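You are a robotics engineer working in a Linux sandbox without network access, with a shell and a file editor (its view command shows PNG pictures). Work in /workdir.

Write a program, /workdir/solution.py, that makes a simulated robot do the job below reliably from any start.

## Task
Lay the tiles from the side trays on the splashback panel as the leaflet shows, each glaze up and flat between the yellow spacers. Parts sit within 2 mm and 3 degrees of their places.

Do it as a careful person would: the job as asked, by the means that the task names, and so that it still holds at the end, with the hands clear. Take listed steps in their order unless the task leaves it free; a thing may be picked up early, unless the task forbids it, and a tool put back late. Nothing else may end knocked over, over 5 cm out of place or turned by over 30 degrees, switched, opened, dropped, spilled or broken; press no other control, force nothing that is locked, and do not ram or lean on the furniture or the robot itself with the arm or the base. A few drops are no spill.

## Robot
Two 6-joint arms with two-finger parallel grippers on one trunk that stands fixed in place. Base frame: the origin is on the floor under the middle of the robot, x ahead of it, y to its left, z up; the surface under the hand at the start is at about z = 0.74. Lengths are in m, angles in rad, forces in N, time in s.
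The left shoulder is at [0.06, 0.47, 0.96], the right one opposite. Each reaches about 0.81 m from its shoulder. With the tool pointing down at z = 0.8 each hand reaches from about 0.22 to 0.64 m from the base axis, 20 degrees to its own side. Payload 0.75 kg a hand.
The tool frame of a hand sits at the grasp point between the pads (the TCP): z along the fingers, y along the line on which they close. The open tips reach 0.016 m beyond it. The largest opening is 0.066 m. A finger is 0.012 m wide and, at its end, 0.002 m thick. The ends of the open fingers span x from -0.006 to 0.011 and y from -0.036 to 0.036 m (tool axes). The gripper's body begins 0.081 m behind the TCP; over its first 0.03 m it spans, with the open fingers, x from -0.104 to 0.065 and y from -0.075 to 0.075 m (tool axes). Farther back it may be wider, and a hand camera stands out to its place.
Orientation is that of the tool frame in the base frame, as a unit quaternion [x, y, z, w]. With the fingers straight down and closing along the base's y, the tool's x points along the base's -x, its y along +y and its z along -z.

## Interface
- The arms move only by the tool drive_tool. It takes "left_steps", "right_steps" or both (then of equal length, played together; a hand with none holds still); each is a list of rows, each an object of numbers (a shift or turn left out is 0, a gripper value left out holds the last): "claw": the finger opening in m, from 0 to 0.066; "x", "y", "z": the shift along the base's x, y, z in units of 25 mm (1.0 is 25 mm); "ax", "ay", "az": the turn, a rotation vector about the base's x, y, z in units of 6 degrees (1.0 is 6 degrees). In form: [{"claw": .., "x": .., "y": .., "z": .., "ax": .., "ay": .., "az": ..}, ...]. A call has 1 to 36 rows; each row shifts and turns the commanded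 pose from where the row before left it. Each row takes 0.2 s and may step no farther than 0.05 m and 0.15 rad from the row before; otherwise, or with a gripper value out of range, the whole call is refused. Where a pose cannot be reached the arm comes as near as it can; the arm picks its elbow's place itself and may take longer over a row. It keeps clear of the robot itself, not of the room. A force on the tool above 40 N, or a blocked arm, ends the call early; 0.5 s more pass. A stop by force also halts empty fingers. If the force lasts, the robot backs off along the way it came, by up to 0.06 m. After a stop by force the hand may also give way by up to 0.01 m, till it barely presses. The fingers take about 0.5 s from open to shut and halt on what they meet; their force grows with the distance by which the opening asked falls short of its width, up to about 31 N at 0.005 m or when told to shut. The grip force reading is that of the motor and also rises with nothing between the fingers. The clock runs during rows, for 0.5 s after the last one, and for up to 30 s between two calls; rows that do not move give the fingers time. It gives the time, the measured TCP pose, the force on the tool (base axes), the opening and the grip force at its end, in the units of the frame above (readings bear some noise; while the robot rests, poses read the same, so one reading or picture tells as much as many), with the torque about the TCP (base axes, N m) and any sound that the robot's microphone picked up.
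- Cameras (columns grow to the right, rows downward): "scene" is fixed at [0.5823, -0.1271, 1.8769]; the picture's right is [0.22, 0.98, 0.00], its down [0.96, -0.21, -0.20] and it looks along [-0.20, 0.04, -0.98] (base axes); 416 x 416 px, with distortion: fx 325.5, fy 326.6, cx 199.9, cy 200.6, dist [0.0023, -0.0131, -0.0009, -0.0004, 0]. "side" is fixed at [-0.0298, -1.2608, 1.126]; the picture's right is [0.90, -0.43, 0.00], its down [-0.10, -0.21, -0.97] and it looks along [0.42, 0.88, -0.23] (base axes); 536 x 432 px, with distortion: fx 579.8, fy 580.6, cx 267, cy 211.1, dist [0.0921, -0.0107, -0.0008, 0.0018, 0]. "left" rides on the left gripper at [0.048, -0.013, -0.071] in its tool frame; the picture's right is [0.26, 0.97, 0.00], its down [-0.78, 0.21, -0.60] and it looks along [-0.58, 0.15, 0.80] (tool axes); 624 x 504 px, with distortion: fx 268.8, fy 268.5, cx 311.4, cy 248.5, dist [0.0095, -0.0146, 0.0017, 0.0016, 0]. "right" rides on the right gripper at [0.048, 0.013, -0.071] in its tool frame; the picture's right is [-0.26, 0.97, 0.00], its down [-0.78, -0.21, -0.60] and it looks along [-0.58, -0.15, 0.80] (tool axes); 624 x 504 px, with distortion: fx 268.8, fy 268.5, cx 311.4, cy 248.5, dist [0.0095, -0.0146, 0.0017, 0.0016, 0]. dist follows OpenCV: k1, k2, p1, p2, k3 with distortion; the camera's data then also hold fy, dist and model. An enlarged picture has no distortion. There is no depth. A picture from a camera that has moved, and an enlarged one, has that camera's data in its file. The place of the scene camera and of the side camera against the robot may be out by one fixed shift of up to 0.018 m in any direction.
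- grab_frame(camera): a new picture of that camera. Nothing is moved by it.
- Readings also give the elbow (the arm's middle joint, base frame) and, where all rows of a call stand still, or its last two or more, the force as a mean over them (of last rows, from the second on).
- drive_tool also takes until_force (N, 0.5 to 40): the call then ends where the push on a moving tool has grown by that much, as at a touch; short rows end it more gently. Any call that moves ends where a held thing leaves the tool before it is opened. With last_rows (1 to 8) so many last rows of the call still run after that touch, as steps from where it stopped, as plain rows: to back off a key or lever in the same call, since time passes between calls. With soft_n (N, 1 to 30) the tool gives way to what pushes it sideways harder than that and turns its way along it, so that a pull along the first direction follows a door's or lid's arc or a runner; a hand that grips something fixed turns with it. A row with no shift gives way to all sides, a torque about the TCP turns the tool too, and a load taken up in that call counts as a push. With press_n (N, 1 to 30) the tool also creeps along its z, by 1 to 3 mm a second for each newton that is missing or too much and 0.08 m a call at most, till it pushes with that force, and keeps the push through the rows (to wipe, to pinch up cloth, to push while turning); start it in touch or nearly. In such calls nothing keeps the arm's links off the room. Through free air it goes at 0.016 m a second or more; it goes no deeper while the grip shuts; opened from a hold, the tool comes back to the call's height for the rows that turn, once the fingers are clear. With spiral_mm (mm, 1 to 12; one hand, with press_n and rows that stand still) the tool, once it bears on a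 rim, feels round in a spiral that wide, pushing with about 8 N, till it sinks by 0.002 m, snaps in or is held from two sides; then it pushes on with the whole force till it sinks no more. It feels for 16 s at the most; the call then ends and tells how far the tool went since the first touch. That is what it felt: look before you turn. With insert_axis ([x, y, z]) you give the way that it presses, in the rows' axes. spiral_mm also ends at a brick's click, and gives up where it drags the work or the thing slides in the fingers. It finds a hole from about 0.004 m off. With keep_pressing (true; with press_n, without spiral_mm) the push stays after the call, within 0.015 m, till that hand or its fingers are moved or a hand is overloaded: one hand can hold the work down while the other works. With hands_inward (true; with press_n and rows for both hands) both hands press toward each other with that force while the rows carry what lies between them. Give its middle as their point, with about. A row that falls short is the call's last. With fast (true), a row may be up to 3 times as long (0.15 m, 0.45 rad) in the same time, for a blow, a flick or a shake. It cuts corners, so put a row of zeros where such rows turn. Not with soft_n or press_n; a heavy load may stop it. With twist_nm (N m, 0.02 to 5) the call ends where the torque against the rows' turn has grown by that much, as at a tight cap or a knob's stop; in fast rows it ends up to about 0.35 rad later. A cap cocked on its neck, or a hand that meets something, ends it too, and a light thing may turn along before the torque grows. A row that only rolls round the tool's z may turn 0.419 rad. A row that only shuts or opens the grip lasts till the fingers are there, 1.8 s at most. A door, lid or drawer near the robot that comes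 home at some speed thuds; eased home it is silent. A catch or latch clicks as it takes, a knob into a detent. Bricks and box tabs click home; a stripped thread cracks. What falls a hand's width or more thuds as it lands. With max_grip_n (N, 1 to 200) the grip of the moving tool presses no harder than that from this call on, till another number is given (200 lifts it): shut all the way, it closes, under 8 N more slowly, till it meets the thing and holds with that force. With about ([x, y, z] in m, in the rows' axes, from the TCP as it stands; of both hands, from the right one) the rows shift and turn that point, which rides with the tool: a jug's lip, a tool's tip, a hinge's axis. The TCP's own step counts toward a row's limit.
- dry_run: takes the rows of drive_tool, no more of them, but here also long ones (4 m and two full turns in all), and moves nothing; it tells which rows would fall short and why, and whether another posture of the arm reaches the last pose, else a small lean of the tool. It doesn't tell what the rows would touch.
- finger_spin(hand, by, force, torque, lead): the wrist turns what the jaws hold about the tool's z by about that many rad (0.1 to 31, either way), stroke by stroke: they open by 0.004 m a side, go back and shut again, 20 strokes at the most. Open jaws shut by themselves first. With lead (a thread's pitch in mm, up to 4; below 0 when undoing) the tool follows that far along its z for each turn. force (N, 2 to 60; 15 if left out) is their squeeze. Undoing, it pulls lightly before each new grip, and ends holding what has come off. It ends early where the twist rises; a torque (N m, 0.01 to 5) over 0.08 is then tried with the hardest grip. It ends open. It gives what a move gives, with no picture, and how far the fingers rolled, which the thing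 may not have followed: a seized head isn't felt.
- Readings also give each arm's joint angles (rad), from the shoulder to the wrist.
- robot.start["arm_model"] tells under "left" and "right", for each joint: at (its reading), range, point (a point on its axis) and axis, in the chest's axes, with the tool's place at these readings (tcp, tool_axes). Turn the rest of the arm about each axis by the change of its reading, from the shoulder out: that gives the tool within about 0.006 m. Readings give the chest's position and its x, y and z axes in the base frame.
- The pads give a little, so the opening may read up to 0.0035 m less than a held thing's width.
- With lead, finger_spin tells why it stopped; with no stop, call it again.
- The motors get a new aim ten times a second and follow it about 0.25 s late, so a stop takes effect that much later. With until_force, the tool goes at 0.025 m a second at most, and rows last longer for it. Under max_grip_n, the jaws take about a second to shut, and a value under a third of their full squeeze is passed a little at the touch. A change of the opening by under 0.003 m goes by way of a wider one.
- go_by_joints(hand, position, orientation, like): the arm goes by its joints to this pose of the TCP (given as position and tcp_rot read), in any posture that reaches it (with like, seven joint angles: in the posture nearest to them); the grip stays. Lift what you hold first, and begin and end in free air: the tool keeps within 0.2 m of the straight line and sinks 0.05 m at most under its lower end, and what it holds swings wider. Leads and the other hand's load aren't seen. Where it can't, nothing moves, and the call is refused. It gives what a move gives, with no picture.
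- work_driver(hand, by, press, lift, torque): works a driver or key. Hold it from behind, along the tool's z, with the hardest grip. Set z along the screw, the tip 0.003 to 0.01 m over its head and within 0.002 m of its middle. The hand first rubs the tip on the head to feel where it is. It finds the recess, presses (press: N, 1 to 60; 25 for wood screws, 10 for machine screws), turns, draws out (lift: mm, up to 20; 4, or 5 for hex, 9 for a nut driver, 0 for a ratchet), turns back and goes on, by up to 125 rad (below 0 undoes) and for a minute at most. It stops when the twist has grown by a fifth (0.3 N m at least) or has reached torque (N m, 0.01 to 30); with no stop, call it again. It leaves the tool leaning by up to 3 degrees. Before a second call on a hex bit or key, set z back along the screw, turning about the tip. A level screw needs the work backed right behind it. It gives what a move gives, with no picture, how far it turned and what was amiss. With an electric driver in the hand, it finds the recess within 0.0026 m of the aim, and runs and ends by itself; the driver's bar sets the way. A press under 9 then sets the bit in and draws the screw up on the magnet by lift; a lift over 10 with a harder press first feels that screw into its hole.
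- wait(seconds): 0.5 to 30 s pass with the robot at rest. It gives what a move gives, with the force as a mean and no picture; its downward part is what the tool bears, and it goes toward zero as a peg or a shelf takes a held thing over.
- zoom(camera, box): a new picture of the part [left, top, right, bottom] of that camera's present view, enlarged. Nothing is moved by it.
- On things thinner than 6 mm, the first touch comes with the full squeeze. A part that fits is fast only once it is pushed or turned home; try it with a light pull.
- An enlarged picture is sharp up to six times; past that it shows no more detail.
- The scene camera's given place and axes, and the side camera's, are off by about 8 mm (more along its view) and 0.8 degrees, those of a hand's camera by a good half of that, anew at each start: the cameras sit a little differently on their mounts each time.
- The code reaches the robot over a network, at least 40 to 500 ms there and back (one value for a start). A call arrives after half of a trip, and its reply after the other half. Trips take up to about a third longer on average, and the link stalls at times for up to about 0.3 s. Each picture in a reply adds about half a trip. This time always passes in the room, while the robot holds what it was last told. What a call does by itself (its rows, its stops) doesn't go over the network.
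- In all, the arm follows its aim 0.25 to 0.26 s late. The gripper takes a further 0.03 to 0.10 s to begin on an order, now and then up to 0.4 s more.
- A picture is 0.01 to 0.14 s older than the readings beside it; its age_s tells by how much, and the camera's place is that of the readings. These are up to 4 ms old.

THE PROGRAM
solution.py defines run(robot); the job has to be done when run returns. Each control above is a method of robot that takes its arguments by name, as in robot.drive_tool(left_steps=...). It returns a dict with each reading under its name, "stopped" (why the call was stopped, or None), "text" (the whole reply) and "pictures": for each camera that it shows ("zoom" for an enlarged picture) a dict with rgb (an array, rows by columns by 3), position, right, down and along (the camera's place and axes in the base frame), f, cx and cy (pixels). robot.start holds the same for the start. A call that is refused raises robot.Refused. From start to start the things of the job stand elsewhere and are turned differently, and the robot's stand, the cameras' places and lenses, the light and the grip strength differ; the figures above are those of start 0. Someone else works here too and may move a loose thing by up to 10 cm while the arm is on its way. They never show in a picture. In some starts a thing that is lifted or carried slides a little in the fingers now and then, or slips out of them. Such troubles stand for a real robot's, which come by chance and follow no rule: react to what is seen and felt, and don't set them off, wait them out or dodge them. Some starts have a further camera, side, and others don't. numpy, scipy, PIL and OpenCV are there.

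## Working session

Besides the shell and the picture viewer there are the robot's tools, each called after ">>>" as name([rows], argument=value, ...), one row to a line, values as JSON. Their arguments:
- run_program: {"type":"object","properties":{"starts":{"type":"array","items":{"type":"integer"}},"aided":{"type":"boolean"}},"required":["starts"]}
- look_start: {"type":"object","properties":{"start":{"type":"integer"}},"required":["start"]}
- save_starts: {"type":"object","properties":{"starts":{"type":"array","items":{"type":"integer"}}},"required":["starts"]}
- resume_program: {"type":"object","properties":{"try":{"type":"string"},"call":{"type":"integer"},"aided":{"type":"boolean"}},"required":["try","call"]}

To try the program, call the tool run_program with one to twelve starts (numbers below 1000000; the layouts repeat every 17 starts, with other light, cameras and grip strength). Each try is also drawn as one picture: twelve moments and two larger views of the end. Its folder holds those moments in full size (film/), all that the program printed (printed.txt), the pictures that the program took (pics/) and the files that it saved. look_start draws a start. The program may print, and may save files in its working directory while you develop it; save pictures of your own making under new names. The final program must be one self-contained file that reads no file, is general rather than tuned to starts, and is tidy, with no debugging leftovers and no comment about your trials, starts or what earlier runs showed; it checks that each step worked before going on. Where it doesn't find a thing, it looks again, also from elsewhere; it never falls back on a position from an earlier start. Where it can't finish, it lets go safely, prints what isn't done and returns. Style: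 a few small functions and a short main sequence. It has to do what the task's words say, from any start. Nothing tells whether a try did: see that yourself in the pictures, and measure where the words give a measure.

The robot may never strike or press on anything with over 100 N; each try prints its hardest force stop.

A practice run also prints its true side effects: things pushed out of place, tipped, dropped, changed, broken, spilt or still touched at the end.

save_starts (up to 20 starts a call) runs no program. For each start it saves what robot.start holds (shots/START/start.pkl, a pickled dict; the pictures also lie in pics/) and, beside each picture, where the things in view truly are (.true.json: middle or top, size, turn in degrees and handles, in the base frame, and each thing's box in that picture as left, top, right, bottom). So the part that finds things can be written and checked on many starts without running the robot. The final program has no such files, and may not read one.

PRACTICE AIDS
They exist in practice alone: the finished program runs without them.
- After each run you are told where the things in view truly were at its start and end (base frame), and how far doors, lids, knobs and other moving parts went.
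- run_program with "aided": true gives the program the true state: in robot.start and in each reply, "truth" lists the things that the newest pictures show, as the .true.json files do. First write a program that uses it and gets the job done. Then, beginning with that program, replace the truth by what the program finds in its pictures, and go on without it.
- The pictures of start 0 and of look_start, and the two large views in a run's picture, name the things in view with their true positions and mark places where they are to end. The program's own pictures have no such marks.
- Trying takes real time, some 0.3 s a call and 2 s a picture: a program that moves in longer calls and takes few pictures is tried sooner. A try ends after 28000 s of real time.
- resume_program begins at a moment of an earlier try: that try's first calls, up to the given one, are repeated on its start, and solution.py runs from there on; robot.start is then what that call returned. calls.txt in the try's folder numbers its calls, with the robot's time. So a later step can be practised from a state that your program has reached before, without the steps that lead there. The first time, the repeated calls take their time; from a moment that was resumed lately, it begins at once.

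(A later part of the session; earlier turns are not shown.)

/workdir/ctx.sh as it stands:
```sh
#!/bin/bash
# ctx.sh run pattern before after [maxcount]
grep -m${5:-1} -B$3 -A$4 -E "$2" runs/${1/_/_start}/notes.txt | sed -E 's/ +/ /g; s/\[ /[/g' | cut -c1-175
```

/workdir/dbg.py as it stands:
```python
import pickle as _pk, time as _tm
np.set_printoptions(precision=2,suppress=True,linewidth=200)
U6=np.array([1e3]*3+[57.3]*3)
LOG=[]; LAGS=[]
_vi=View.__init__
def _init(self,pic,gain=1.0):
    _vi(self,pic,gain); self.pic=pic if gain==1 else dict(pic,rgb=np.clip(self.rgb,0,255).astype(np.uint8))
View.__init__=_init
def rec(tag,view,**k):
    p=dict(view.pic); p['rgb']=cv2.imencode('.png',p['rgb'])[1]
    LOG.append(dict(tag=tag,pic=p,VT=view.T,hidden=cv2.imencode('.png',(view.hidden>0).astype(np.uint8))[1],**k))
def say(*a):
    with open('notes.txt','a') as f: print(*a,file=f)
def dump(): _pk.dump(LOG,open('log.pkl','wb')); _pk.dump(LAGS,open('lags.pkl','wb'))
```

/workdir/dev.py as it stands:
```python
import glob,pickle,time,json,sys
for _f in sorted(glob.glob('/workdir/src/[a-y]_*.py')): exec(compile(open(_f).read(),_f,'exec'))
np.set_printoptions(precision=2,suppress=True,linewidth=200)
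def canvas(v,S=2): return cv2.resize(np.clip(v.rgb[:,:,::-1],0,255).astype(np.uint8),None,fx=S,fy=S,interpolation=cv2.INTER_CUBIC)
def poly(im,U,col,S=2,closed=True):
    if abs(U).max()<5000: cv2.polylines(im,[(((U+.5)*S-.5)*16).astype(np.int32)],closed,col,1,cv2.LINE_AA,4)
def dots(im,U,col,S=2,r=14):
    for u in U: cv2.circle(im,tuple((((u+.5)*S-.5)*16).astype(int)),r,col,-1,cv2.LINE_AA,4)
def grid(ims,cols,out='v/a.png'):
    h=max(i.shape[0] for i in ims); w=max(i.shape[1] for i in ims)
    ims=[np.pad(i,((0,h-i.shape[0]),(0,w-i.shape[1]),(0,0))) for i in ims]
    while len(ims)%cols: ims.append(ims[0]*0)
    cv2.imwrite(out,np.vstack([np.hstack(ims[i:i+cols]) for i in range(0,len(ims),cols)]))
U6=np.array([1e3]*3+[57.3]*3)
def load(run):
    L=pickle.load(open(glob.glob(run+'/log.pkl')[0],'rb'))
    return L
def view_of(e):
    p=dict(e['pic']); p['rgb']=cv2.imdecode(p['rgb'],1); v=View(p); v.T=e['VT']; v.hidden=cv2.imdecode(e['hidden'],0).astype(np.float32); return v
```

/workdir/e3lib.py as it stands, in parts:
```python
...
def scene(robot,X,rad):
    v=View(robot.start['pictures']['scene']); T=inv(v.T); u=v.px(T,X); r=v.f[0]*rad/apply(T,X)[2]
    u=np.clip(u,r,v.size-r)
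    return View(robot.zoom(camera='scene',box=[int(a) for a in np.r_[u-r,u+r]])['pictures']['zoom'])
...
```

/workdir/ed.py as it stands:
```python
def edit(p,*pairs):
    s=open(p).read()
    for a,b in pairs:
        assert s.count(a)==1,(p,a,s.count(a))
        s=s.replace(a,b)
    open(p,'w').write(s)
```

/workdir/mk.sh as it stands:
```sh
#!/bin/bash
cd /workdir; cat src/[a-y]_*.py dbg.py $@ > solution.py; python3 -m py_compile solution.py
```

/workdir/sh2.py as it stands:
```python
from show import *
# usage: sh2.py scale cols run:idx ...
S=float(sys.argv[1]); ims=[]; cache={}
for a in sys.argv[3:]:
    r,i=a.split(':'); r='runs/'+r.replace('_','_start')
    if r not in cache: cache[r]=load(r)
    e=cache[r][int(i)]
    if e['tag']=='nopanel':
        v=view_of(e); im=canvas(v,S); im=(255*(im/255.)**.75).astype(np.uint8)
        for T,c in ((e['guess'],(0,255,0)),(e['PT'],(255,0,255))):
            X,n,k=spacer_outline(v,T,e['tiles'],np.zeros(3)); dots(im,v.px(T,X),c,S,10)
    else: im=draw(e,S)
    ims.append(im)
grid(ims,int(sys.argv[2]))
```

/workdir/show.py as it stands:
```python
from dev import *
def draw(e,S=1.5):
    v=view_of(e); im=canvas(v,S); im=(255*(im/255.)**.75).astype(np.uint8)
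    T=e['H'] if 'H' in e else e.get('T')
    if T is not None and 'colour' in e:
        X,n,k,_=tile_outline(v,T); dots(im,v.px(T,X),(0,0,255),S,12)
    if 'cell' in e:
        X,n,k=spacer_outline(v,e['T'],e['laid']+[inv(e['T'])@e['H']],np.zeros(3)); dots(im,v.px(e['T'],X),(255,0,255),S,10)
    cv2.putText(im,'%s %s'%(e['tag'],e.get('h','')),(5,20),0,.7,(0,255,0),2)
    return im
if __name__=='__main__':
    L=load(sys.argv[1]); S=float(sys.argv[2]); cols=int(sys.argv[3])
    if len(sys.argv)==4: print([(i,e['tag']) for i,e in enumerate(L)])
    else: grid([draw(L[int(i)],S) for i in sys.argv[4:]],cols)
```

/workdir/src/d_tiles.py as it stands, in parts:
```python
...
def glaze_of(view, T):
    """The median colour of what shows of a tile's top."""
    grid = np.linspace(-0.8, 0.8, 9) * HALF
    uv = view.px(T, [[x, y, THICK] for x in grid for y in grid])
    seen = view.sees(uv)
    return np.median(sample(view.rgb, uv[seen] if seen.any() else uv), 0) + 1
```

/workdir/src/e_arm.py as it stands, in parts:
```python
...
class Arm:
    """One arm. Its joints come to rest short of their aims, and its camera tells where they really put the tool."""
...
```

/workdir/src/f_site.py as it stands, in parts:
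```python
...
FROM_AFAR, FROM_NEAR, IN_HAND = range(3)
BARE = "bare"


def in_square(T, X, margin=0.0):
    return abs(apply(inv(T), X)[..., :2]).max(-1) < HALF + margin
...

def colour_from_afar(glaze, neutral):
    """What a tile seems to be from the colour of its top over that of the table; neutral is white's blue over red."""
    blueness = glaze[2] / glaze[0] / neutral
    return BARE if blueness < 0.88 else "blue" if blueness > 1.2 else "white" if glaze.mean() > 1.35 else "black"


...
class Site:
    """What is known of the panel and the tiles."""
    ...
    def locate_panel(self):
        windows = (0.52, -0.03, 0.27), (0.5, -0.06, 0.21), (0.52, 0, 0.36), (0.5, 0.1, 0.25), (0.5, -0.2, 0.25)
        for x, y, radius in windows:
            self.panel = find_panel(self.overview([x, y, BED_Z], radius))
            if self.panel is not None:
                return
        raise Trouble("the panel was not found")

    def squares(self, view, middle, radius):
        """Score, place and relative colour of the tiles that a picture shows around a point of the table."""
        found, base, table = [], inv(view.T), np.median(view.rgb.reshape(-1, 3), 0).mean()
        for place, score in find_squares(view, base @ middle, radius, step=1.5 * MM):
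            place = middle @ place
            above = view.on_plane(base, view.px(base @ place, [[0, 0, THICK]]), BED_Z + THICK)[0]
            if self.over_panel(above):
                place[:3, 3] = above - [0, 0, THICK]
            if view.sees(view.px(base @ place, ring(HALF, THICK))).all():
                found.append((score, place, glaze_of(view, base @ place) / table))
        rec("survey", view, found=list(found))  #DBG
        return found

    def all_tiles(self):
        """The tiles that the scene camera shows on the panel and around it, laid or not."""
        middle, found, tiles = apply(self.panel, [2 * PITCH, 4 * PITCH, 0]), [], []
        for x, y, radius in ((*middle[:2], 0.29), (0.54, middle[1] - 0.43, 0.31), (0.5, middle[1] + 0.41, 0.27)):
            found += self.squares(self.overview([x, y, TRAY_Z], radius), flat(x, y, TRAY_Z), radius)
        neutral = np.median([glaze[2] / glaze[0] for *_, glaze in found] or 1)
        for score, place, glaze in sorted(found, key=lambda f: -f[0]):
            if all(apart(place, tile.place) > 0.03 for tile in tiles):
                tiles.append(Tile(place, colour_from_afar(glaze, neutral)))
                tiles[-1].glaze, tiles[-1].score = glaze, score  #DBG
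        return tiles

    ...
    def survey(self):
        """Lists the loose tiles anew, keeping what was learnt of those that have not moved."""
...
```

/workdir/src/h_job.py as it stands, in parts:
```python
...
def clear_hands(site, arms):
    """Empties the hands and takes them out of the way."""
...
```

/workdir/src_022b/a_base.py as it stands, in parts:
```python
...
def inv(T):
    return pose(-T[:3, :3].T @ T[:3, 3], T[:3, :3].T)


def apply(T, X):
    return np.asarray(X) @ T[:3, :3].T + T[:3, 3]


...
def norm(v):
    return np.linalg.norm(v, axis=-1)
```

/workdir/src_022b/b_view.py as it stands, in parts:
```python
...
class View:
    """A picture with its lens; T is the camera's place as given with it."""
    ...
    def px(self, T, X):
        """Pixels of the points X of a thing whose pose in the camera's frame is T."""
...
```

View /workdir/v/a.png

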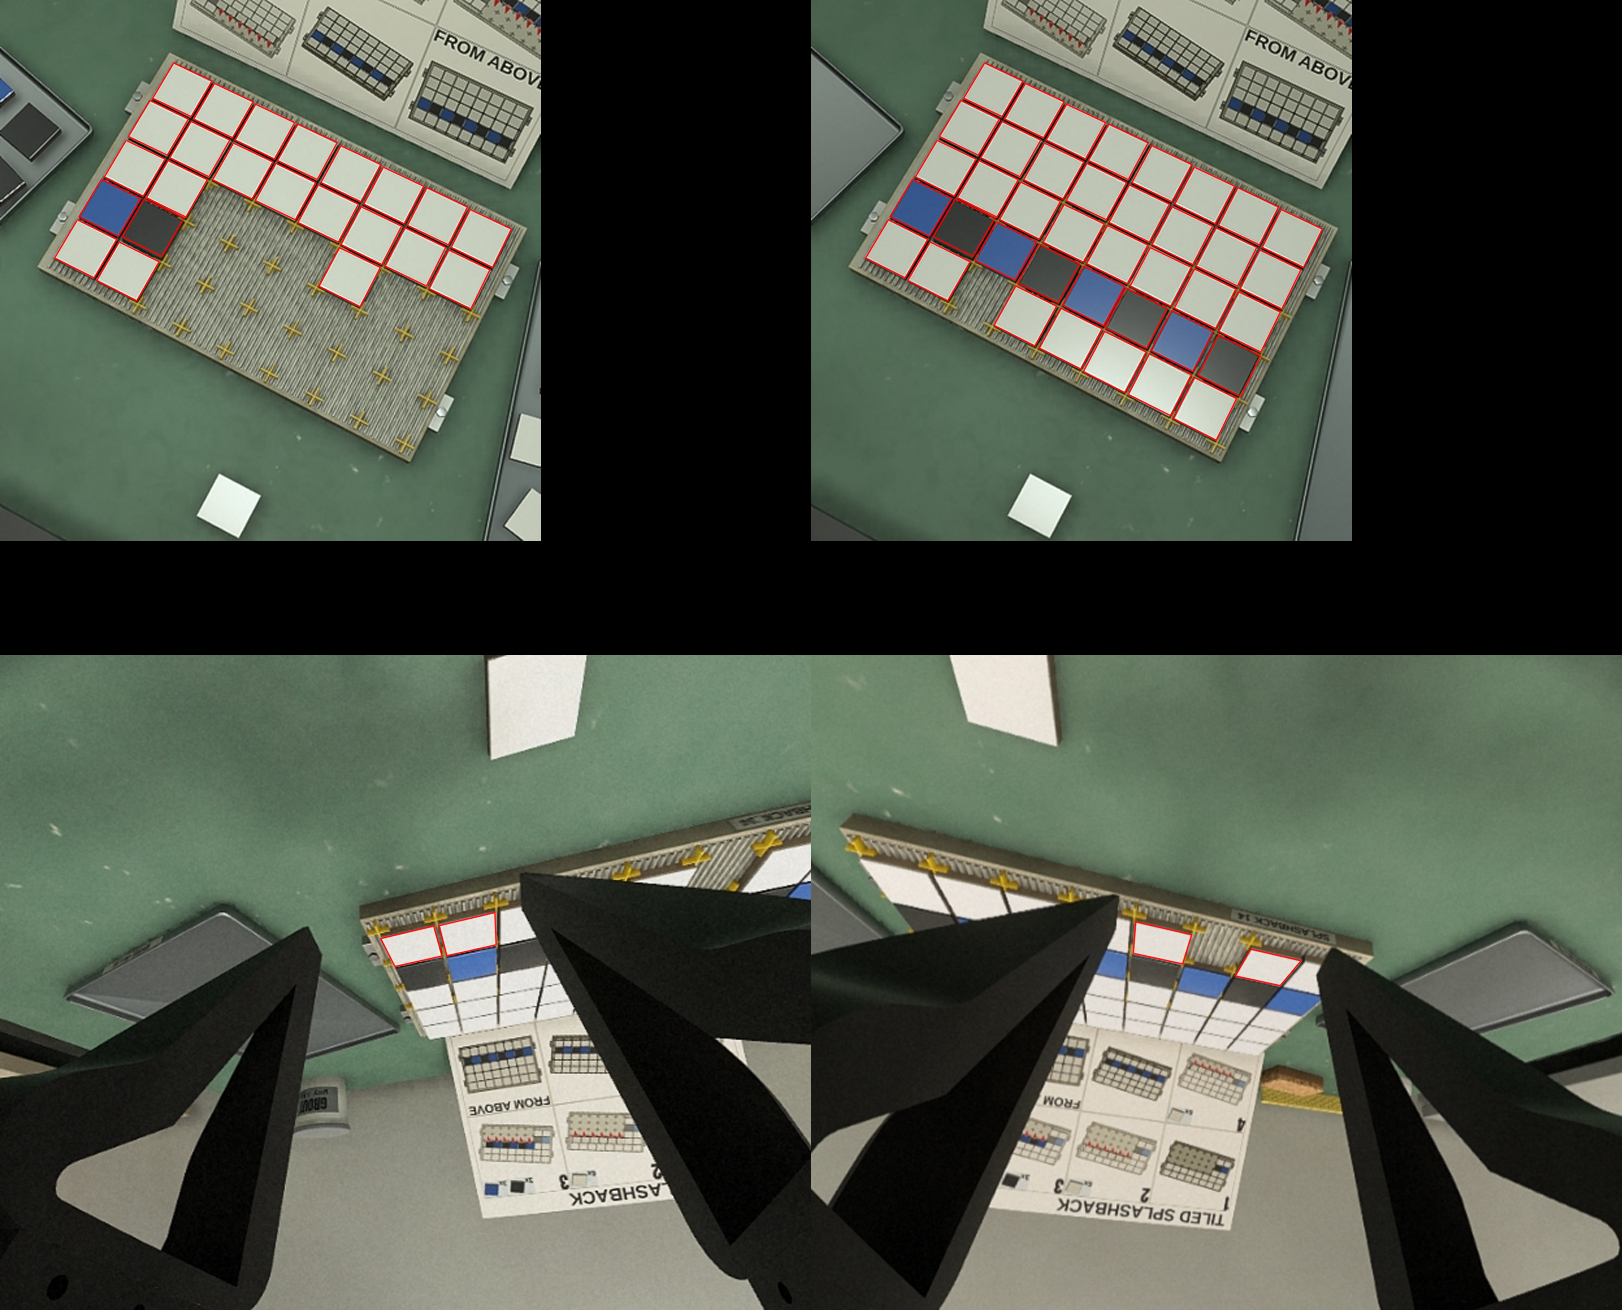

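```bash
cd /workdir && ls shots | wc -l && cat > t32.py <<'E'
from dev import *
def window(whole,middle,radius):
    half = min(whole.f[0] * radius / apply(inv(whole.T), middle)[2], whole.size.min() / 2)
    uv = np.clip(whole.px(inv(whole.T), middle), half, whole.size - half)
    return np.r_[uv-half,uv+half]
xs,ys=np.arange(.9,.1,-.01),np.arange(.75,-.75,-.01)
X=np.stack(np.meshgrid(xs,ys,indexing='ij'),-1); X=np.dstack([X,np.full(X.shape[:2],.75)])
def cover(wins):
    tot=np.zeros(X.shape[:2]); vis=tot.copy(); n=0
    for f in sorted(glob.glob('shots/*/start.pkl')):
        st=pickle.load(open(f,'rb')); w=View(st['pictures']['scene']); uv=w.px(inv(w.T),X); r=.036*w.f[0]/apply(inv(w.T),X)[...,2]+1.5
        for my in (-.045,.005,.056):
            ok=np.zeros(X.shape[:2],bool)
            for x,y,rad in wins(my):
                b=window(w,np.array([x,y,.744]),rad)
                ok|=(uv[...,0]-r>b[0])&(uv[...,1]-r>b[1])&(uv[...,0]+r<b[2])&(uv[...,1]+r<b[3])&(norm(X[...,:2]-[x,y])<rad)
            tot+=ok; n+=1
            vis+=((uv-r[...,None]>0)&(uv+r[...,None]<w.size)).all(-1)
    return tot/n,vis/n
old=lambda m:((.52,m,.29),(.54,m-.43,.31),(.5,m+.41,.27))
new=lambda m:((.52,m,.29),(.56,-.46,.31),(.54,.44,.28),(.33,-.36,.26),(.3,0,.26),(.33,.36,.26))
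ims=[]
for a in (cover(old)[0],*cover(new)):
    im=cv2.resize(cv2.applyColorMap((a**4*255).astype(np.uint8),cv2.COLORMAP_VIRIDIS),None,fx=6,fy=6,interpolation=0)
    for f in glob.glob('shots/*/pics/*scene.true.json')+glob.glob('shots/*/*scene.true.json'):
        j=json.load(open(f)); j=j if isinstance(j,list) else j.get('things',j)
        for t in j:
            p=t.get('middle') or t.get('top')
            if 'tile' in str(t.get('name')): cv2.circle(im,(int((.75-p[1])*600),int((.9-p[0])*600)),2,(0,0,255),-1)
    for x in (.2,.4,.6,.8): cv2.line(im,(0,int((.9-x)*600)),(900,int((.9-x)*600)),(200,200,200))
    for y in (-.6,-.3,0,.3,.6): cv2.line(im,(int((.75-y)*600),0),(int((.75-y)*600),480),(200,200,200))
    ims.append(im)
grid(ims,1)
E
python3 t32.py
```

```text
77Traceback (most recent call last):
  File "/workdir/t32.py", line 29, in <module>
    if 'tile' in str(t.get('name')): cv2.circle(im,(int((.75-p[1])*600),int((.9-p[0])*600)),2,(0,0,255),-1)
                                                             ~^^^
TypeError: 'NoneType' object is not subscriptable
```

View /workdir/v/a.png

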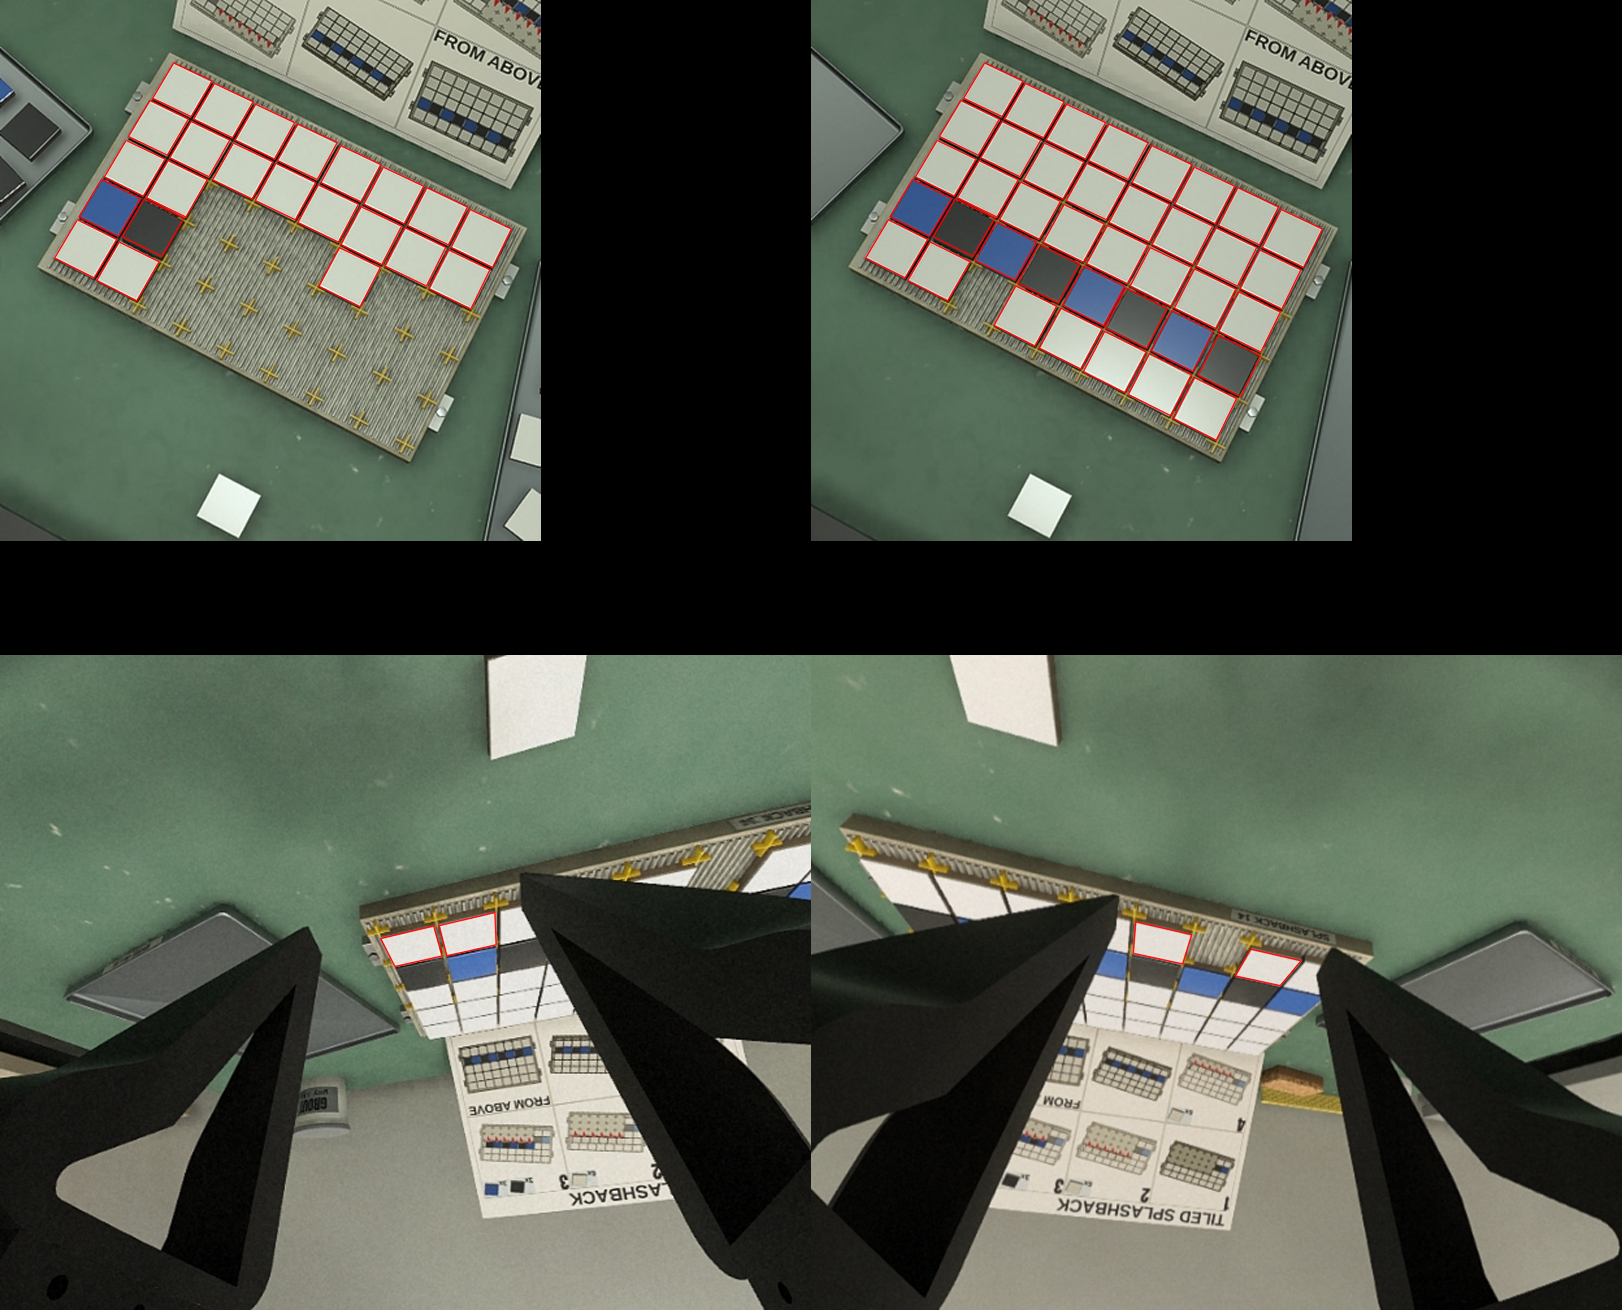

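```bash
cd /workdir && f=$(ls shots/0/pics/*scene.true.json shots/0/*scene.true.json 2>/dev/null | head -1); head -c 500 $f; python3 - <<E
import json
j=json.load(open("$f")); j=j if isinstance(j,list) else j.get('things',j)
print([t['name'] for t in j])
E
```

```text
{"time_s": 0.0, "things": [{"name": "small black tile", "centre": [0.517, 0.326, 0.749], "size": [0.048, 0.048, 0.01], "yaw": -76.0, "tilt": 0, "foot_top_z": [0.744, 0.754], "box": [311, 212, 331, 229]}, {"name": "small black tile", "centre": [0.446, 0.31, 0.749], "size": [0.048, 0.048, 0.01], "yaw": -77.0, "tilt": 0, "foot_top_z": [0.744, 0.754], "box": [301, 193, 320, 212]}, {"name": "small black tile", "centre": [0.376, 0.293, 0.749], "size": [0.048, 0.048, 0.01], "yaw": -77.0, "tilt": 0, "fo['small black tile', 'small black tile', 'small black tile', 'small blue tile', 'small blue tile', 'small blue tile', 'small white tile', 'small white tile', 'small white tile', 'small white tile', 'small white tile', 'small white tile', 'small white tile', 'small white tile', 'small white tile', 'small white tile']
```

```bash
cd /workdir && sed -i "s/p=t.get('middle') or t.get('top')/p=t['centre']/" t32.py && python3 t32.py
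```

```text
(no output)
```

View /workdir/v/a.png

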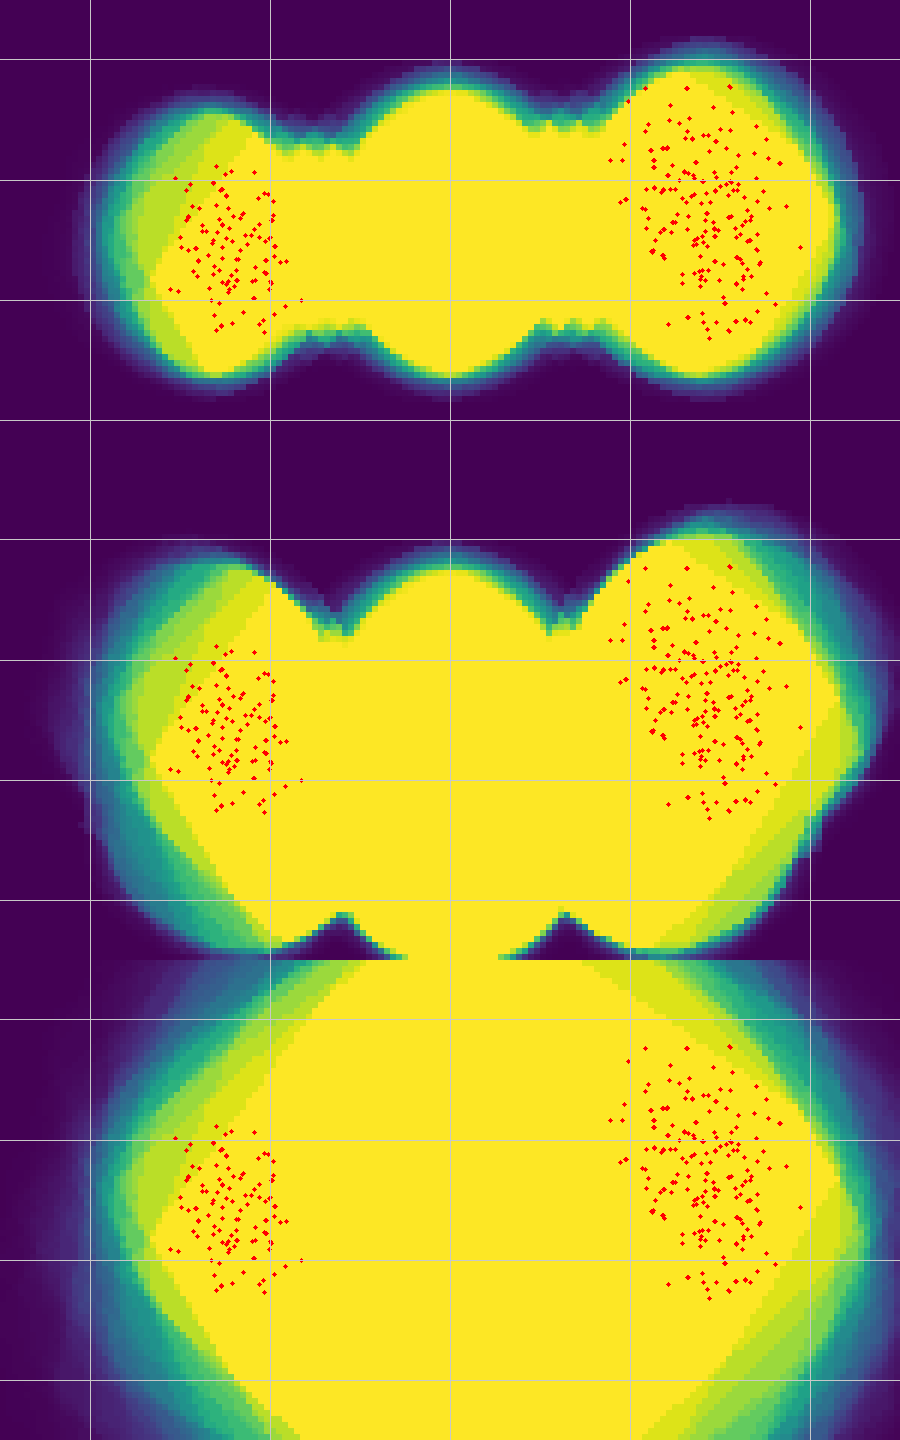

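```bash
cd /workdir && cat > t33.py <<'E'
from dev import *
for r in sorted(glob.glob('runs/02[126]_start*')):
    if not glob.glob(r+'/log.pkl'): continue
    L=[e for e in load(r) if e['tag']=='survey'][:3]
    F=[]; tb=[]
    for k,e in enumerate(L):
        v=view_of(e); t=np.median(v.rgb.reshape(-1,3),0).mean(); tb.append(t)
        F+=[(k,p,g*t,g.mean()) for s,p,g in e['found']]
    white=np.median([f[2] for f in F],0)
    rel=np.array([f[2]/white for f in F]); b=rel[:,2]/rel[:,0]; m=rel.mean(1); g=np.array([f[3] for f in F])
    k=np.array([f[0] for f in F]); blue=b>1.2
    W=(~blue)&(g>1.35); K=(~blue)&(g<=1.35)
    print(r[5:],np.round(tb),'white %.2f-%.2f black %.2f-%.2f (%d)'%(m[W].min(),m[W].max(),m[K].min(),m[K].max(),K.sum()),'| old white %.2f black %.2f'%(g[W].min(),g[K].max()))
E
python3 t33.py
```

```text
021_start24 [100. 106. 120.] white 0.98-1.18 black 0.32-0.49 (4) | old white 2.02 black 0.85
021_start27 [111. 112. 134.] white 0.98-1.15 black 0.33-0.52 (4) | old white 1.91 black 0.87
021_start28 [108. 106. 130.] white 0.99-1.15 black 0.33-0.48 (4) | old white 1.85 black 0.77
021_start29 [105.  98. 127.] white 0.98-1.22 black 0.39-0.48 (4) | old white 1.86 black 0.85
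021_start30 [106. 103. 113.] white 0.98-1.15 black 0.35-0.48 (4) | old white 2.00 black 0.91
021_start31 [129.  97. 128.] white 0.86-1.06 black 0.36-0.47 (3) | old white 1.84 black 0.89
021_start32 [123. 115. 118.] white 0.97-1.06 black 0.32-0.50 (4) | old white 1.89 black 1.00
021_start33 [127. 106. 132.] white 0.92-1.10 black 0.33-0.38 (4) | old white 1.89 black 0.67
021_start37 [107. 104. 113.] white 0.98-1.10 black 0.30-0.37 (4) | old white 1.96 black 0.71
021_start39 [133. 113. 112.] white 0.95-1.04 black 0.24-0.41 (4) | old white 1.85 black 0.76
021_start40 [119. 116. 120.] white 0.98-1.08 black 0.30-0.46 (4) | old white 1.89 black 0.87
021_start41 [130. 111. 124.] white 0.79-1.06 black 0.31-0.40 (3) | old white 1.48 black 0.78
022_start34 [ 94.  90. 117.] white 0.98-1.21 black 0.38-0.46 (4) | old white 1.94 black 0.85
022_start36 [ 96.  95. 119.] white 0.97-1.16 black 0.45-0.50 (3) | old white 1.85 black 0.80
022_start38 [114. 123. 143.] white 0.98-1.11 black 0.35-0.38 (4) | old white 1.79 black 0.71
022_start42 [133. 118. 129.] white 0.95-1.02 black 0.32-0.50 (4) | old white 1.87 black 0.96
022_start43 [119. 115. 121.] white 0.75-1.07 black 0.30-0.68 (3) | old white 1.46 black 1.31
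022_start44 [133. 106. 117.] white 0.91-1.03 black 0.31-0.32 (2) | old white 1.88 black 0.65
022_start46 [106. 109. 124.] white 0.97-1.12 black 0.34-0.51 (4) | old white 1.97 black 0.90
022_start47 [120. 109. 101.] white 0.93-1.03 black 0.23-0.36 (4) | old white 1.89 black 0.69
022_start48 [124. 132. 169.] white 0.98-1.00 black 0.45-0.52 (4) | old white 1.51 black 1.06
022_start49 [108. 105. 129.] white 0.97-1.17 black 0.39-0.58 (4) | old white 1.96 black 1.00
022_start50 [124. 127. 144.] white 0.98-1.02 black 0.33-0.35 (4) | old white 1.77 black 0.69
026_start45 [86. 99. 89.] white 0.91-1.15 black 0.27-0.42 (4) | old white 2.25 black 1.00
026_start47 [132. 119. 111.] white 0.93-1.03 black 0.23-0.36 (4) | old white 1.88 black 0.68
026_start51 [ 97.  97. 125.] white 0.98-1.22 black 0.32-0.54 (4) | old white 1.94 black 0.86
026_start52 [159. 126. 149.] white 0.99-1.00 black 0.47-0.53 (3) | old white 1.60 black 0.91
026_start53 [105. 106. 135.] white 0.94-1.14 black 0.41-0.46 (4) | old white 1.89 black 0.98
026_start54 [114. 119. 120.] white 0.99-1.11 black 0.29-0.59 (4) | old white 1.91 black 1.11
026_start55 [ 91.  95. 125.] white 0.76-1.17 black 0.44-0.48 (3) | old white 1.70 black 0.78
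026_start56 [105. 107. 139.] white 0.69-1.15 black 0.39-0.46 (3) | old white 1.44 black 0.73
026_start57 [103. 100. 128.] white 0.98-1.18 black 0.31-0.61 (4) | old white 1.89 black 0.99
026_start58 [100. 103. 135.] white 0.93-1.17 black 0.44-0.52 (4) | old white 1.90 black 1.13
026_start59 [141. 122. 135.] white 0.94-1.00 black 0.33-0.43 (4) | old white 1.77 black 0.81
026_start60 [128. 124. 134.] white 0.99-1.01 black 0.32-0.39 (4) | old white 1.91 black 0.77
```

```bash
cd /workdir && cat > /tmp/e.py <<'E'
import sys; sys.path.insert(0,'/workdir')
from ed import edit
edit('src/f_site.py',
('''def colour_from_afar(glaze, neutral):
    """What a tile seems to be from the colour of its top over that of the table; neutral is white's blue over red."""
    blueness = glaze[2] / glaze[0] / neutral
    return BARE if blueness < 0.88 else "blue" if blueness > 1.2 else "white" if glaze.mean() > 1.35 else "black"
''','''def colour_from_afar(glaze):
    """What a tile seems to be from the colour of its top over that of a white one."""
    blueness = glaze[2] / glaze[0]
    return BARE if blueness < 0.88 else "blue" if blueness > 1.2 else "white" if glaze.mean() > 0.8 else "black"
'''),
('''        """Score, place and relative colour of the tiles that a picture shows around a point of the table."""
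        found, base, table = [], inv(view.T), np.median(view.rgb.reshape(-1, 3), 0).mean()
''','''        """Score, place and colour of the tiles that a picture shows around a point of the table."""
        found, base = [], inv(view.T)
'''),
("glaze_of(view, base @ place) / table))","glaze_of(view, base @ place)))"),
('''        for x, y, radius in ((*middle[:2], 0.29), (0.54, middle[1] - 0.43, 0.31), (0.5, middle[1] + 0.41, 0.27)):
''','''        for x, y, radius in (*middle[:2], 0.29), *AROUND_PANEL:
'''),
('''        neutral = np.median([glaze[2] / glaze[0] for *_, glaze in found] or 1)
''','''        white = np.median([glaze for *_, glaze in found] or [1], 0)
'''),
("colour_from_afar(glaze, neutral)))","colour_from_afar(glaze / white)))"),
("tiles[-1].glaze, tiles[-1].score = glaze, score","tiles[-1].glaze, tiles[-1].score = glaze / white, score"),
('''BARE = "bare"
''','''BARE = "bare"
# Overlapping parts of the table for the scene camera to look at: x, y and radius.
AROUND_PANEL = (0.6, -0.41, 0.31), (0.38, -0.4, 0.29), (0.32, 0, 0.25), (0.38, 0.37, 0.27), (0.56, 0.38, 0.28)
'''))
E
python3 /tmp/e.py && sed -i 's/^new=.*/new=lambda m:((.52,m,.29),*AROUND_PANEL)/; s/for a in (cover(old)\[0\],\*cover(new))/for a in cover(new)/' t32.py && python3 t32.py && cat > scan.py <<'E'


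def run(robot):
    site, arms = Site(robot), [Arm(robot, "right"), Arm(robot, "left")]
    clear_hands(site, arms)
    site.locate_panel()
    site.survey()
    print(len(site.loose), sorted(t.colour[:3] for t in site.loose if t.colour != "white"), "min score %.2f" % min(t.score for t in site.loose), robot.wait(seconds=0.5)["clock"])
    dump()
E
./mk.sh scan.py
```

```text
(no output)
```

View /workdir/v/a.png

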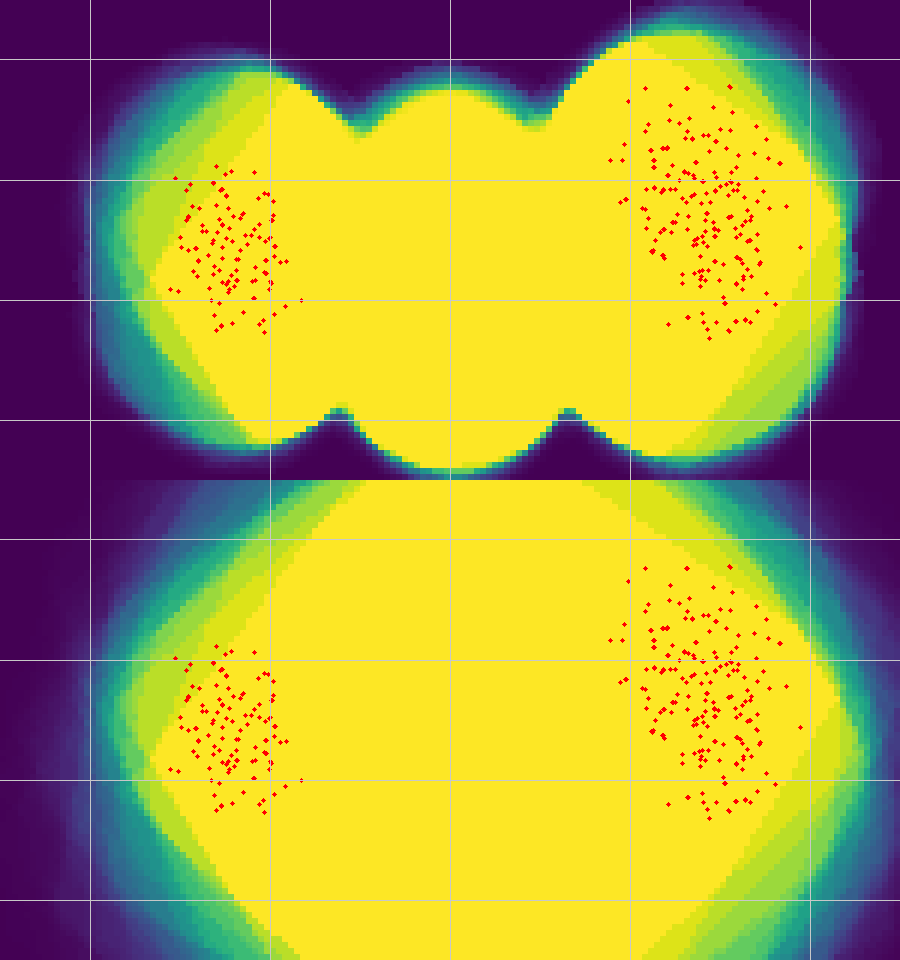

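```bash
cd /workdir && ./mk.sh; ./ctx.sh 026_45 "lost from sight" 7 1 2; echo; ./ctx.sh 026_47 "spacers were not" 5 4; echo; ./ctx.sh 026_53 "cannot be laid|lost from sight|FORCE" 6 1 4; echo;  ./ctx.sh 026_54 "not where" 6 5
```

```text
survey 8 blu*0.397,0.119(0.34 0.85 7.43) unshown []
MOVE (1, 1) blue left stage [396.99 119.1 18. ] lean 18 back 1 t 644.4
 examine 0.76 [4.97 -0.83 10.86 -1.65 -43.32 -8.13]
 on panel [-24.04 335.73 -6.14 5.15 -43.05 9.01]
MOVE (1, 1) blue left stage [401.97 119.85 9. ] lean 0 back 5 t 653.2
 spot 0.72 [0.17 -1.97 -1.99 -0.15 1.86 -3.1 ] 0.56
 pick 0.39 [1.46 -0.48 1.87 0.53 -0.48 -0.64] black [25. 27. 20.] [24. 26. 20.] [67. 91. 136.] [-1.1, 1.0, 5.1]
TROUBLE a tile was lost from sight 659.9
survey 8 blu*0.397,0.119(0.32 0.85 7.43) unshown []
MOVE (1, 1) blue left stage [396.99 119.1 -72.01] lean 18 back 1 t 668.0
 examine 0.92 [-0.06 2.39 13.33 25.85 -0.37 -10.25]
 on panel [-26.77 335.77 -3.67 22.53 -16.87 -80.92]
MOVE (1, 1) blue right direct [399.25 119.89 95.75] lean 22 back 0 t 676.5
 spot 1.00 [0.04 5.69 -2.28 -2.62 6.27 1.92] 1.47
 pick 0.63 [0.95 -1.73 4.28 -0.08 -0.15 -0.74] blue [41. 56. 79.] [72. 69. 53.] [63. 92. 146.] [-5.8, -11.8, 3.8]
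TROUBLE a tile was lost from sight 695.0
survey 8 blu*0.400,0.121(0.32 0.86 7.44) unshown []

 held 0.88 0.88 [-0.04 -0.02 0.03 0.02 -0.03 0.01] depth 5.3 0.0468
 lay z 12.0 roll 0 panel 0.80 [0.99 0.61 91. ] [-1.1 0.51 -2.05 0.09 0.39 0.1 ] aside 1.14 above -1.8 [-6.4, 6.1, 3.4] 1.248
 held 0.97 0.00 [-0.06 -0.01 -0. 0.04 0.07 0. ] depth 5.3 0.0468
 lay z 3.5 roll 0 panel 0.80 [0.9 0.25 67. ] [-0.65 0.95 -0.38 0.46 0.16 0.06] aside 0.97 above -0.1 [-14.3, 12.0, 5.4] 1.258
panel 0.56 [0.54 6. ]
TROUBLE the spacers were not seen 217.9
survey 16 whi*0.524,0.056(0.74 1.93 0.89) unshown []
MOVE (2, 5) white left direct [523.93 55.81 -90.01] lean 30 back -0 t 226.9
 examine 0.96 [6.87 6.01 4.62 -0.71 -1. -1.48]
 on panel [128.55 283.36 0.03 -0.09 0.04 -89.84]

 held 0.72 0.72 [-1.89 -0. 0.46 0.04 -5.17 0.02] depth 6.5 0.0467
 lay z 13.7 roll 4 panel 0.99 [1. 0.98 177. ] [-1.89 -1. -2.63 -0.02 -4.97 0.12] aside 2.03 above -0.6 [-8.3, -10.2, 4.9] 1.361
 held 0.72 0.72 [1.66 -0. 0.24 0.02 -7.73 -0. ] depth 7.2 0.0467
 lay z 8.1 roll 8 panel 0.96 [1. 0.92 211. ] [1.73 1.78 4.02 0.34 -7.82 0.16] aside 2.03 above 7.6 [-12.0, -14.6, 9.1] 1.346
 held 0.82 0.82 [2.31 -0.03 -0.58 -0.02 -7.28 0.06] depth 6.9 0.0467
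 lay z 9.6 roll 10 panel 0.98 [1. 0.96 204. ] [2.14 1.56 2.67 0.24 -7.49 0.4 ] aside 2.52 above 6.1 [2.6, 4.7, 9.7] 1.378
TROUBLE a tile cannot be laid as it is held 100.9
survey 18 whi*0.360,-0.001(0.76 2.42 1.03) unshown []
--
 pick 1.00 [-0.34 0. 0.13 0.02 -0.03 -0.14] white [53. 62. 62.] [40. 41. 36.] [218. 233. 234.] [-4.5, 9.5, 6.9]
 held 0.92 0.00 [0.03 0.16 0.08 0.04 0.01 -0.12] depth 5.9 0.0467
 held 0.92 0.00 [-0.01 -0.02 -0.04 -0. 0.01 0.01] depth 5.8 0.0467
 lay z 28.0 roll 0 panel 0.98 [0.97 0.99 213. ] [-0.86 -2.58 -0.9 0.57 -1.12 -0.17] aside 2.66 above -0.2 [-7.7, 9.5, 3.1] 1.246
 held 0.80 0.85 [-0.02 -0.03 -0.03 0. -0.01 0.01] depth 5.9 0.0467
 lay z 12.0 roll 0 panel 0.95 [0.97 0.94 156. ] [-1.3 -0.05 -4. 0.16 0.26 0.19] aside 1.38 above -3.8 [-13.3, 16.3, 4.7] 1.274
FORCE STOP stopped in row 3 (left hand): the force on the tool passed its limit at 40 N (the readings are from after the stop); the commanded pose is now the measured one [-0.
 held 0.78 0.87 [-0.02 0.01 -0.04 0. -0.03 -0.02] depth 5.8 0.0467
--
 pick 1.00 [-0.25 0.48 -0.44 -0.05 0.04 0.14] white [64. 68. 68.] [45. 43. 38.] [183. 195. 191.] [-7.0, -0.3, 5.6]
 held 1.00 0.00 [0.08 -0.06 0.05 -0.11 0.02 -0.28] depth 5.8 0.0467
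 held 1.00 0.00 [-0.04 0.02 -0.09 -0.02 0.03 -0.01] depth 5.7 0.0467
 lay z 28.0 roll 0 panel 0.99 [1. 0.98 149. ] [-0.23 -3.92 -1.85 -0.25 -0.17 -0.16] aside 3.99 above -1.7 [0.7, 2.8, 4.6] 1.194
 held 0.95 0.00 [-0.05 -0.01 -0.07 -0.01 0.01 0.02] depth 5.7 0.0467
 lay z 12.0 roll 0 panel 0.98 [0.97 0.99 122. ] [-1.72 -4.42 -4.66 -0.88 0.65 -0.29] aside 4.55 above -4.0 [-11.4, -14.4, 3.9] 1.233
FORCE STOP stopped in row 3 (right hand): the force on the tool passed its limit at 40 N (the readings are from after the stop); the commanded pose is now the measured one [0.
 held 0.98 0.98 [1.07 0.1 -0.13 0.23 -7.29 -0.18] depth 5.4 0.0467
--
 held 0.95 0.00 [0.05 -0.04 -0.02 0.02 0.21 0.01] depth 5.4 0.0469
 lay z 3.6 roll 0 panel 0.92 [0.98 0.86 81. ] [-0.62 0.99 -0.62 0.35 0.17 0.06] aside 1.02 above -0.4 [-7.9, 6.3, 5.1] 1.011
 laid 0.84 0.84 panel 0.94 [1. 0.88 38. ] [0.55 0.31 -0.35 0.09 0.4 0.15] blue
MOVE (1, 0) black left stage [392. 383.61 75.01] lean 18 back 1 t 689.8
 spot 0.82 [6.54 4.76 2.93 -0.18 3.67 -0.1 ] 0.84
 pick 0.63 [0.31 -0.81 5.6 0.56 0.05 -0.5 ] white [81. 89. 93.] [27. 29. 27.] [162. 173. 176.] [1.8, -1.2, 4.6]
TROUBLE a tile was lost from sight 697.8
survey 7 unshown []

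 spot 0.99 [-1.95 -0.64 0.12 0.52 0.11 1.14] 0.45
 pick 1.00 [0.74 -0.69 -0.53 0.48 0.46 -0.36] blue [28. 42. 67.] [49. 49. 45.] [60. 88. 143.] [1.5, 0.1, 5.2]
 pick 0.96 [0.16 -0.38 -0.01 -0.04 -0.14 0. ] blue [24. 37. 61.] [49. 48. 44.] [66. 97. 156.] [-2.1, 0.6, 5.4]
 held 1.00 0.00 [0.03 0.01 0.16 0.22 0.03 0.04] depth 5.1 0.047
MOVE (1, 3) blue right direct [357.75 0. 0. ] lean 22 back 0 t 527.0
 spot 0.17 [5.25 0.07 5.73 -0.16 -0.74 0.15] 0.31
TROUBLE a tile is not where it was 543.1
survey 12 bar*0.346,0.083(0.69 1.37 0.83) blu*0.292,-0.017(0.68 1.19 1.96) unshown []
MOVE (1, 3) blue right direct [292.24 -17.22 0. ] lean 22 back 0 t 552.4
 examine 0.89 [-2.9 -0.52 -0.61 0.33 2.71 0.64]
 on panel [-126.28 186.09 -17.61 0.32 2.71 0.99]
MOVE (1, 3) blue right direct [289.34 -17.74 0.64] lean 22 back 0 t 564.0
```

```bash
cd /workdir && sed -n 5,22p runs/026_start53/notes.txt | sed -E 's/ +/ /g; s/\[ /[/g' | cut -c1-150; python3 - <<'E'
from dev import *
L=load('runs/026_start53')
print([(i,e['tag']) for i,e in enumerate(L)][12:30])
print([(i,e['tag']) for i,e in enumerate(L) if e['tag']=='survey' and L[i-1]['tag']!='survey'])
E
```

```text
MOVE (2, 3) white right direct [561. -294.39 -66. ] lean 42 back -0 t 62.4
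 spot 1.00 [3.77 1.05 4.65 -0. -0.75 1.51] 1.05
 pick 0.88 [0.17 -0.42 0.01 0.06 -0.18 0.05] white [57. 62. 62.] [42. 39. 34.] [178. 188. 186.] [-11.1, -8.2, 5.5]
 pick 0.77 [-0.09 0.35 0.01 -0.11 0.03 -0.22] white [65. 69. 69.] [50. 47. 42.] [196. 209. 206.] [-12.5, -8.6, 5.0]
 held 1.00 0.00 [0.02 0.01 0.05 0.07 0.03 -0.11] depth 5.3 0.0467
 held 0.83 0.83 [-3.93 0.07 0.35 -0.17 1. -0.09] depth 5.6 0.0467
 lay z 28.0 roll 0 panel 0.97 [1. 0.93 185. ] [-2.19 -3.33 2.85 0.49 1.19 0.53] aside 3.55 above 3.6 [0.5, 0.0, 4.6] 1.362
 held 0.72 0.72 [-1.89 -0. 0.46 0.04 -5.17 0.02] depth 6.5 0.0467
 lay z 13.7 roll 4 panel 0.99 [1. 0.98 177. ] [-1.89 -1. -2.63 -0.02 -4.97 0.12] aside 2.03 above -0.6 [-8.3, -10.2, 4.9] 1.361
 held 0.72 0.72 [1.66 -0. 0.24 0.02 -7.73 -0. ] depth 7.2 0.0467
 lay z 8.1 roll 8 panel 0.96 [1. 0.92 211. ] [1.73 1.78 4.02 0.34 -7.82 0.16] aside 2.03 above 7.6 [-12.0, -14.6, 9.1] 1.346
 held 0.82 0.82 [2.31 -0.03 -0.58 -0.02 -7.28 0.06] depth 6.9 0.0467
 lay z 9.6 roll 10 panel 0.98 [1. 0.96 204. ] [2.14 1.56 2.67 0.24 -7.49 0.4 ] aside 2.52 above 6.1 [2.6, 4.7, 9.7] 1.378
TROUBLE a tile cannot be laid as it is held 100.9
survey 18 whi*0.360,-0.001(0.76 2.42 1.03) unshown []
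MOVE (2, 3) white left direct [359.6 -0.89 0. ] lean 42 back -0 t 120.7
 examine 1.00 [-2.95 5.76 -3.94 -0.49 1.61 0.96]
 on panel [-54.59 176.45 -20.94 -0.49 1.61 0.71]
[(12, 'survey'), (13, 'survey'), (14, 'examine'), (15, 'spot'), (16, 'pick'), (17, 'pick'), (18, 'held'), (19, 'lay'), (20, 'lay'), (21, 'lay'), (22, 'laid'), (23, 'spot'), (24, 'pick'), (25, 'pick'), (26, 'held'), (27, 'lay'), (28, 'lay'), (29, 'lay')]
[(0, 'survey'), (11, 'survey'), (126, 'survey'), (199, 'survey')]
```

```bash
cd /workdir && python3 sh2.py 1 3 026_53:6 026_53:7 026_53:8 026_53:9 026_53:10 026_53:125
```

```text
(no output)
```

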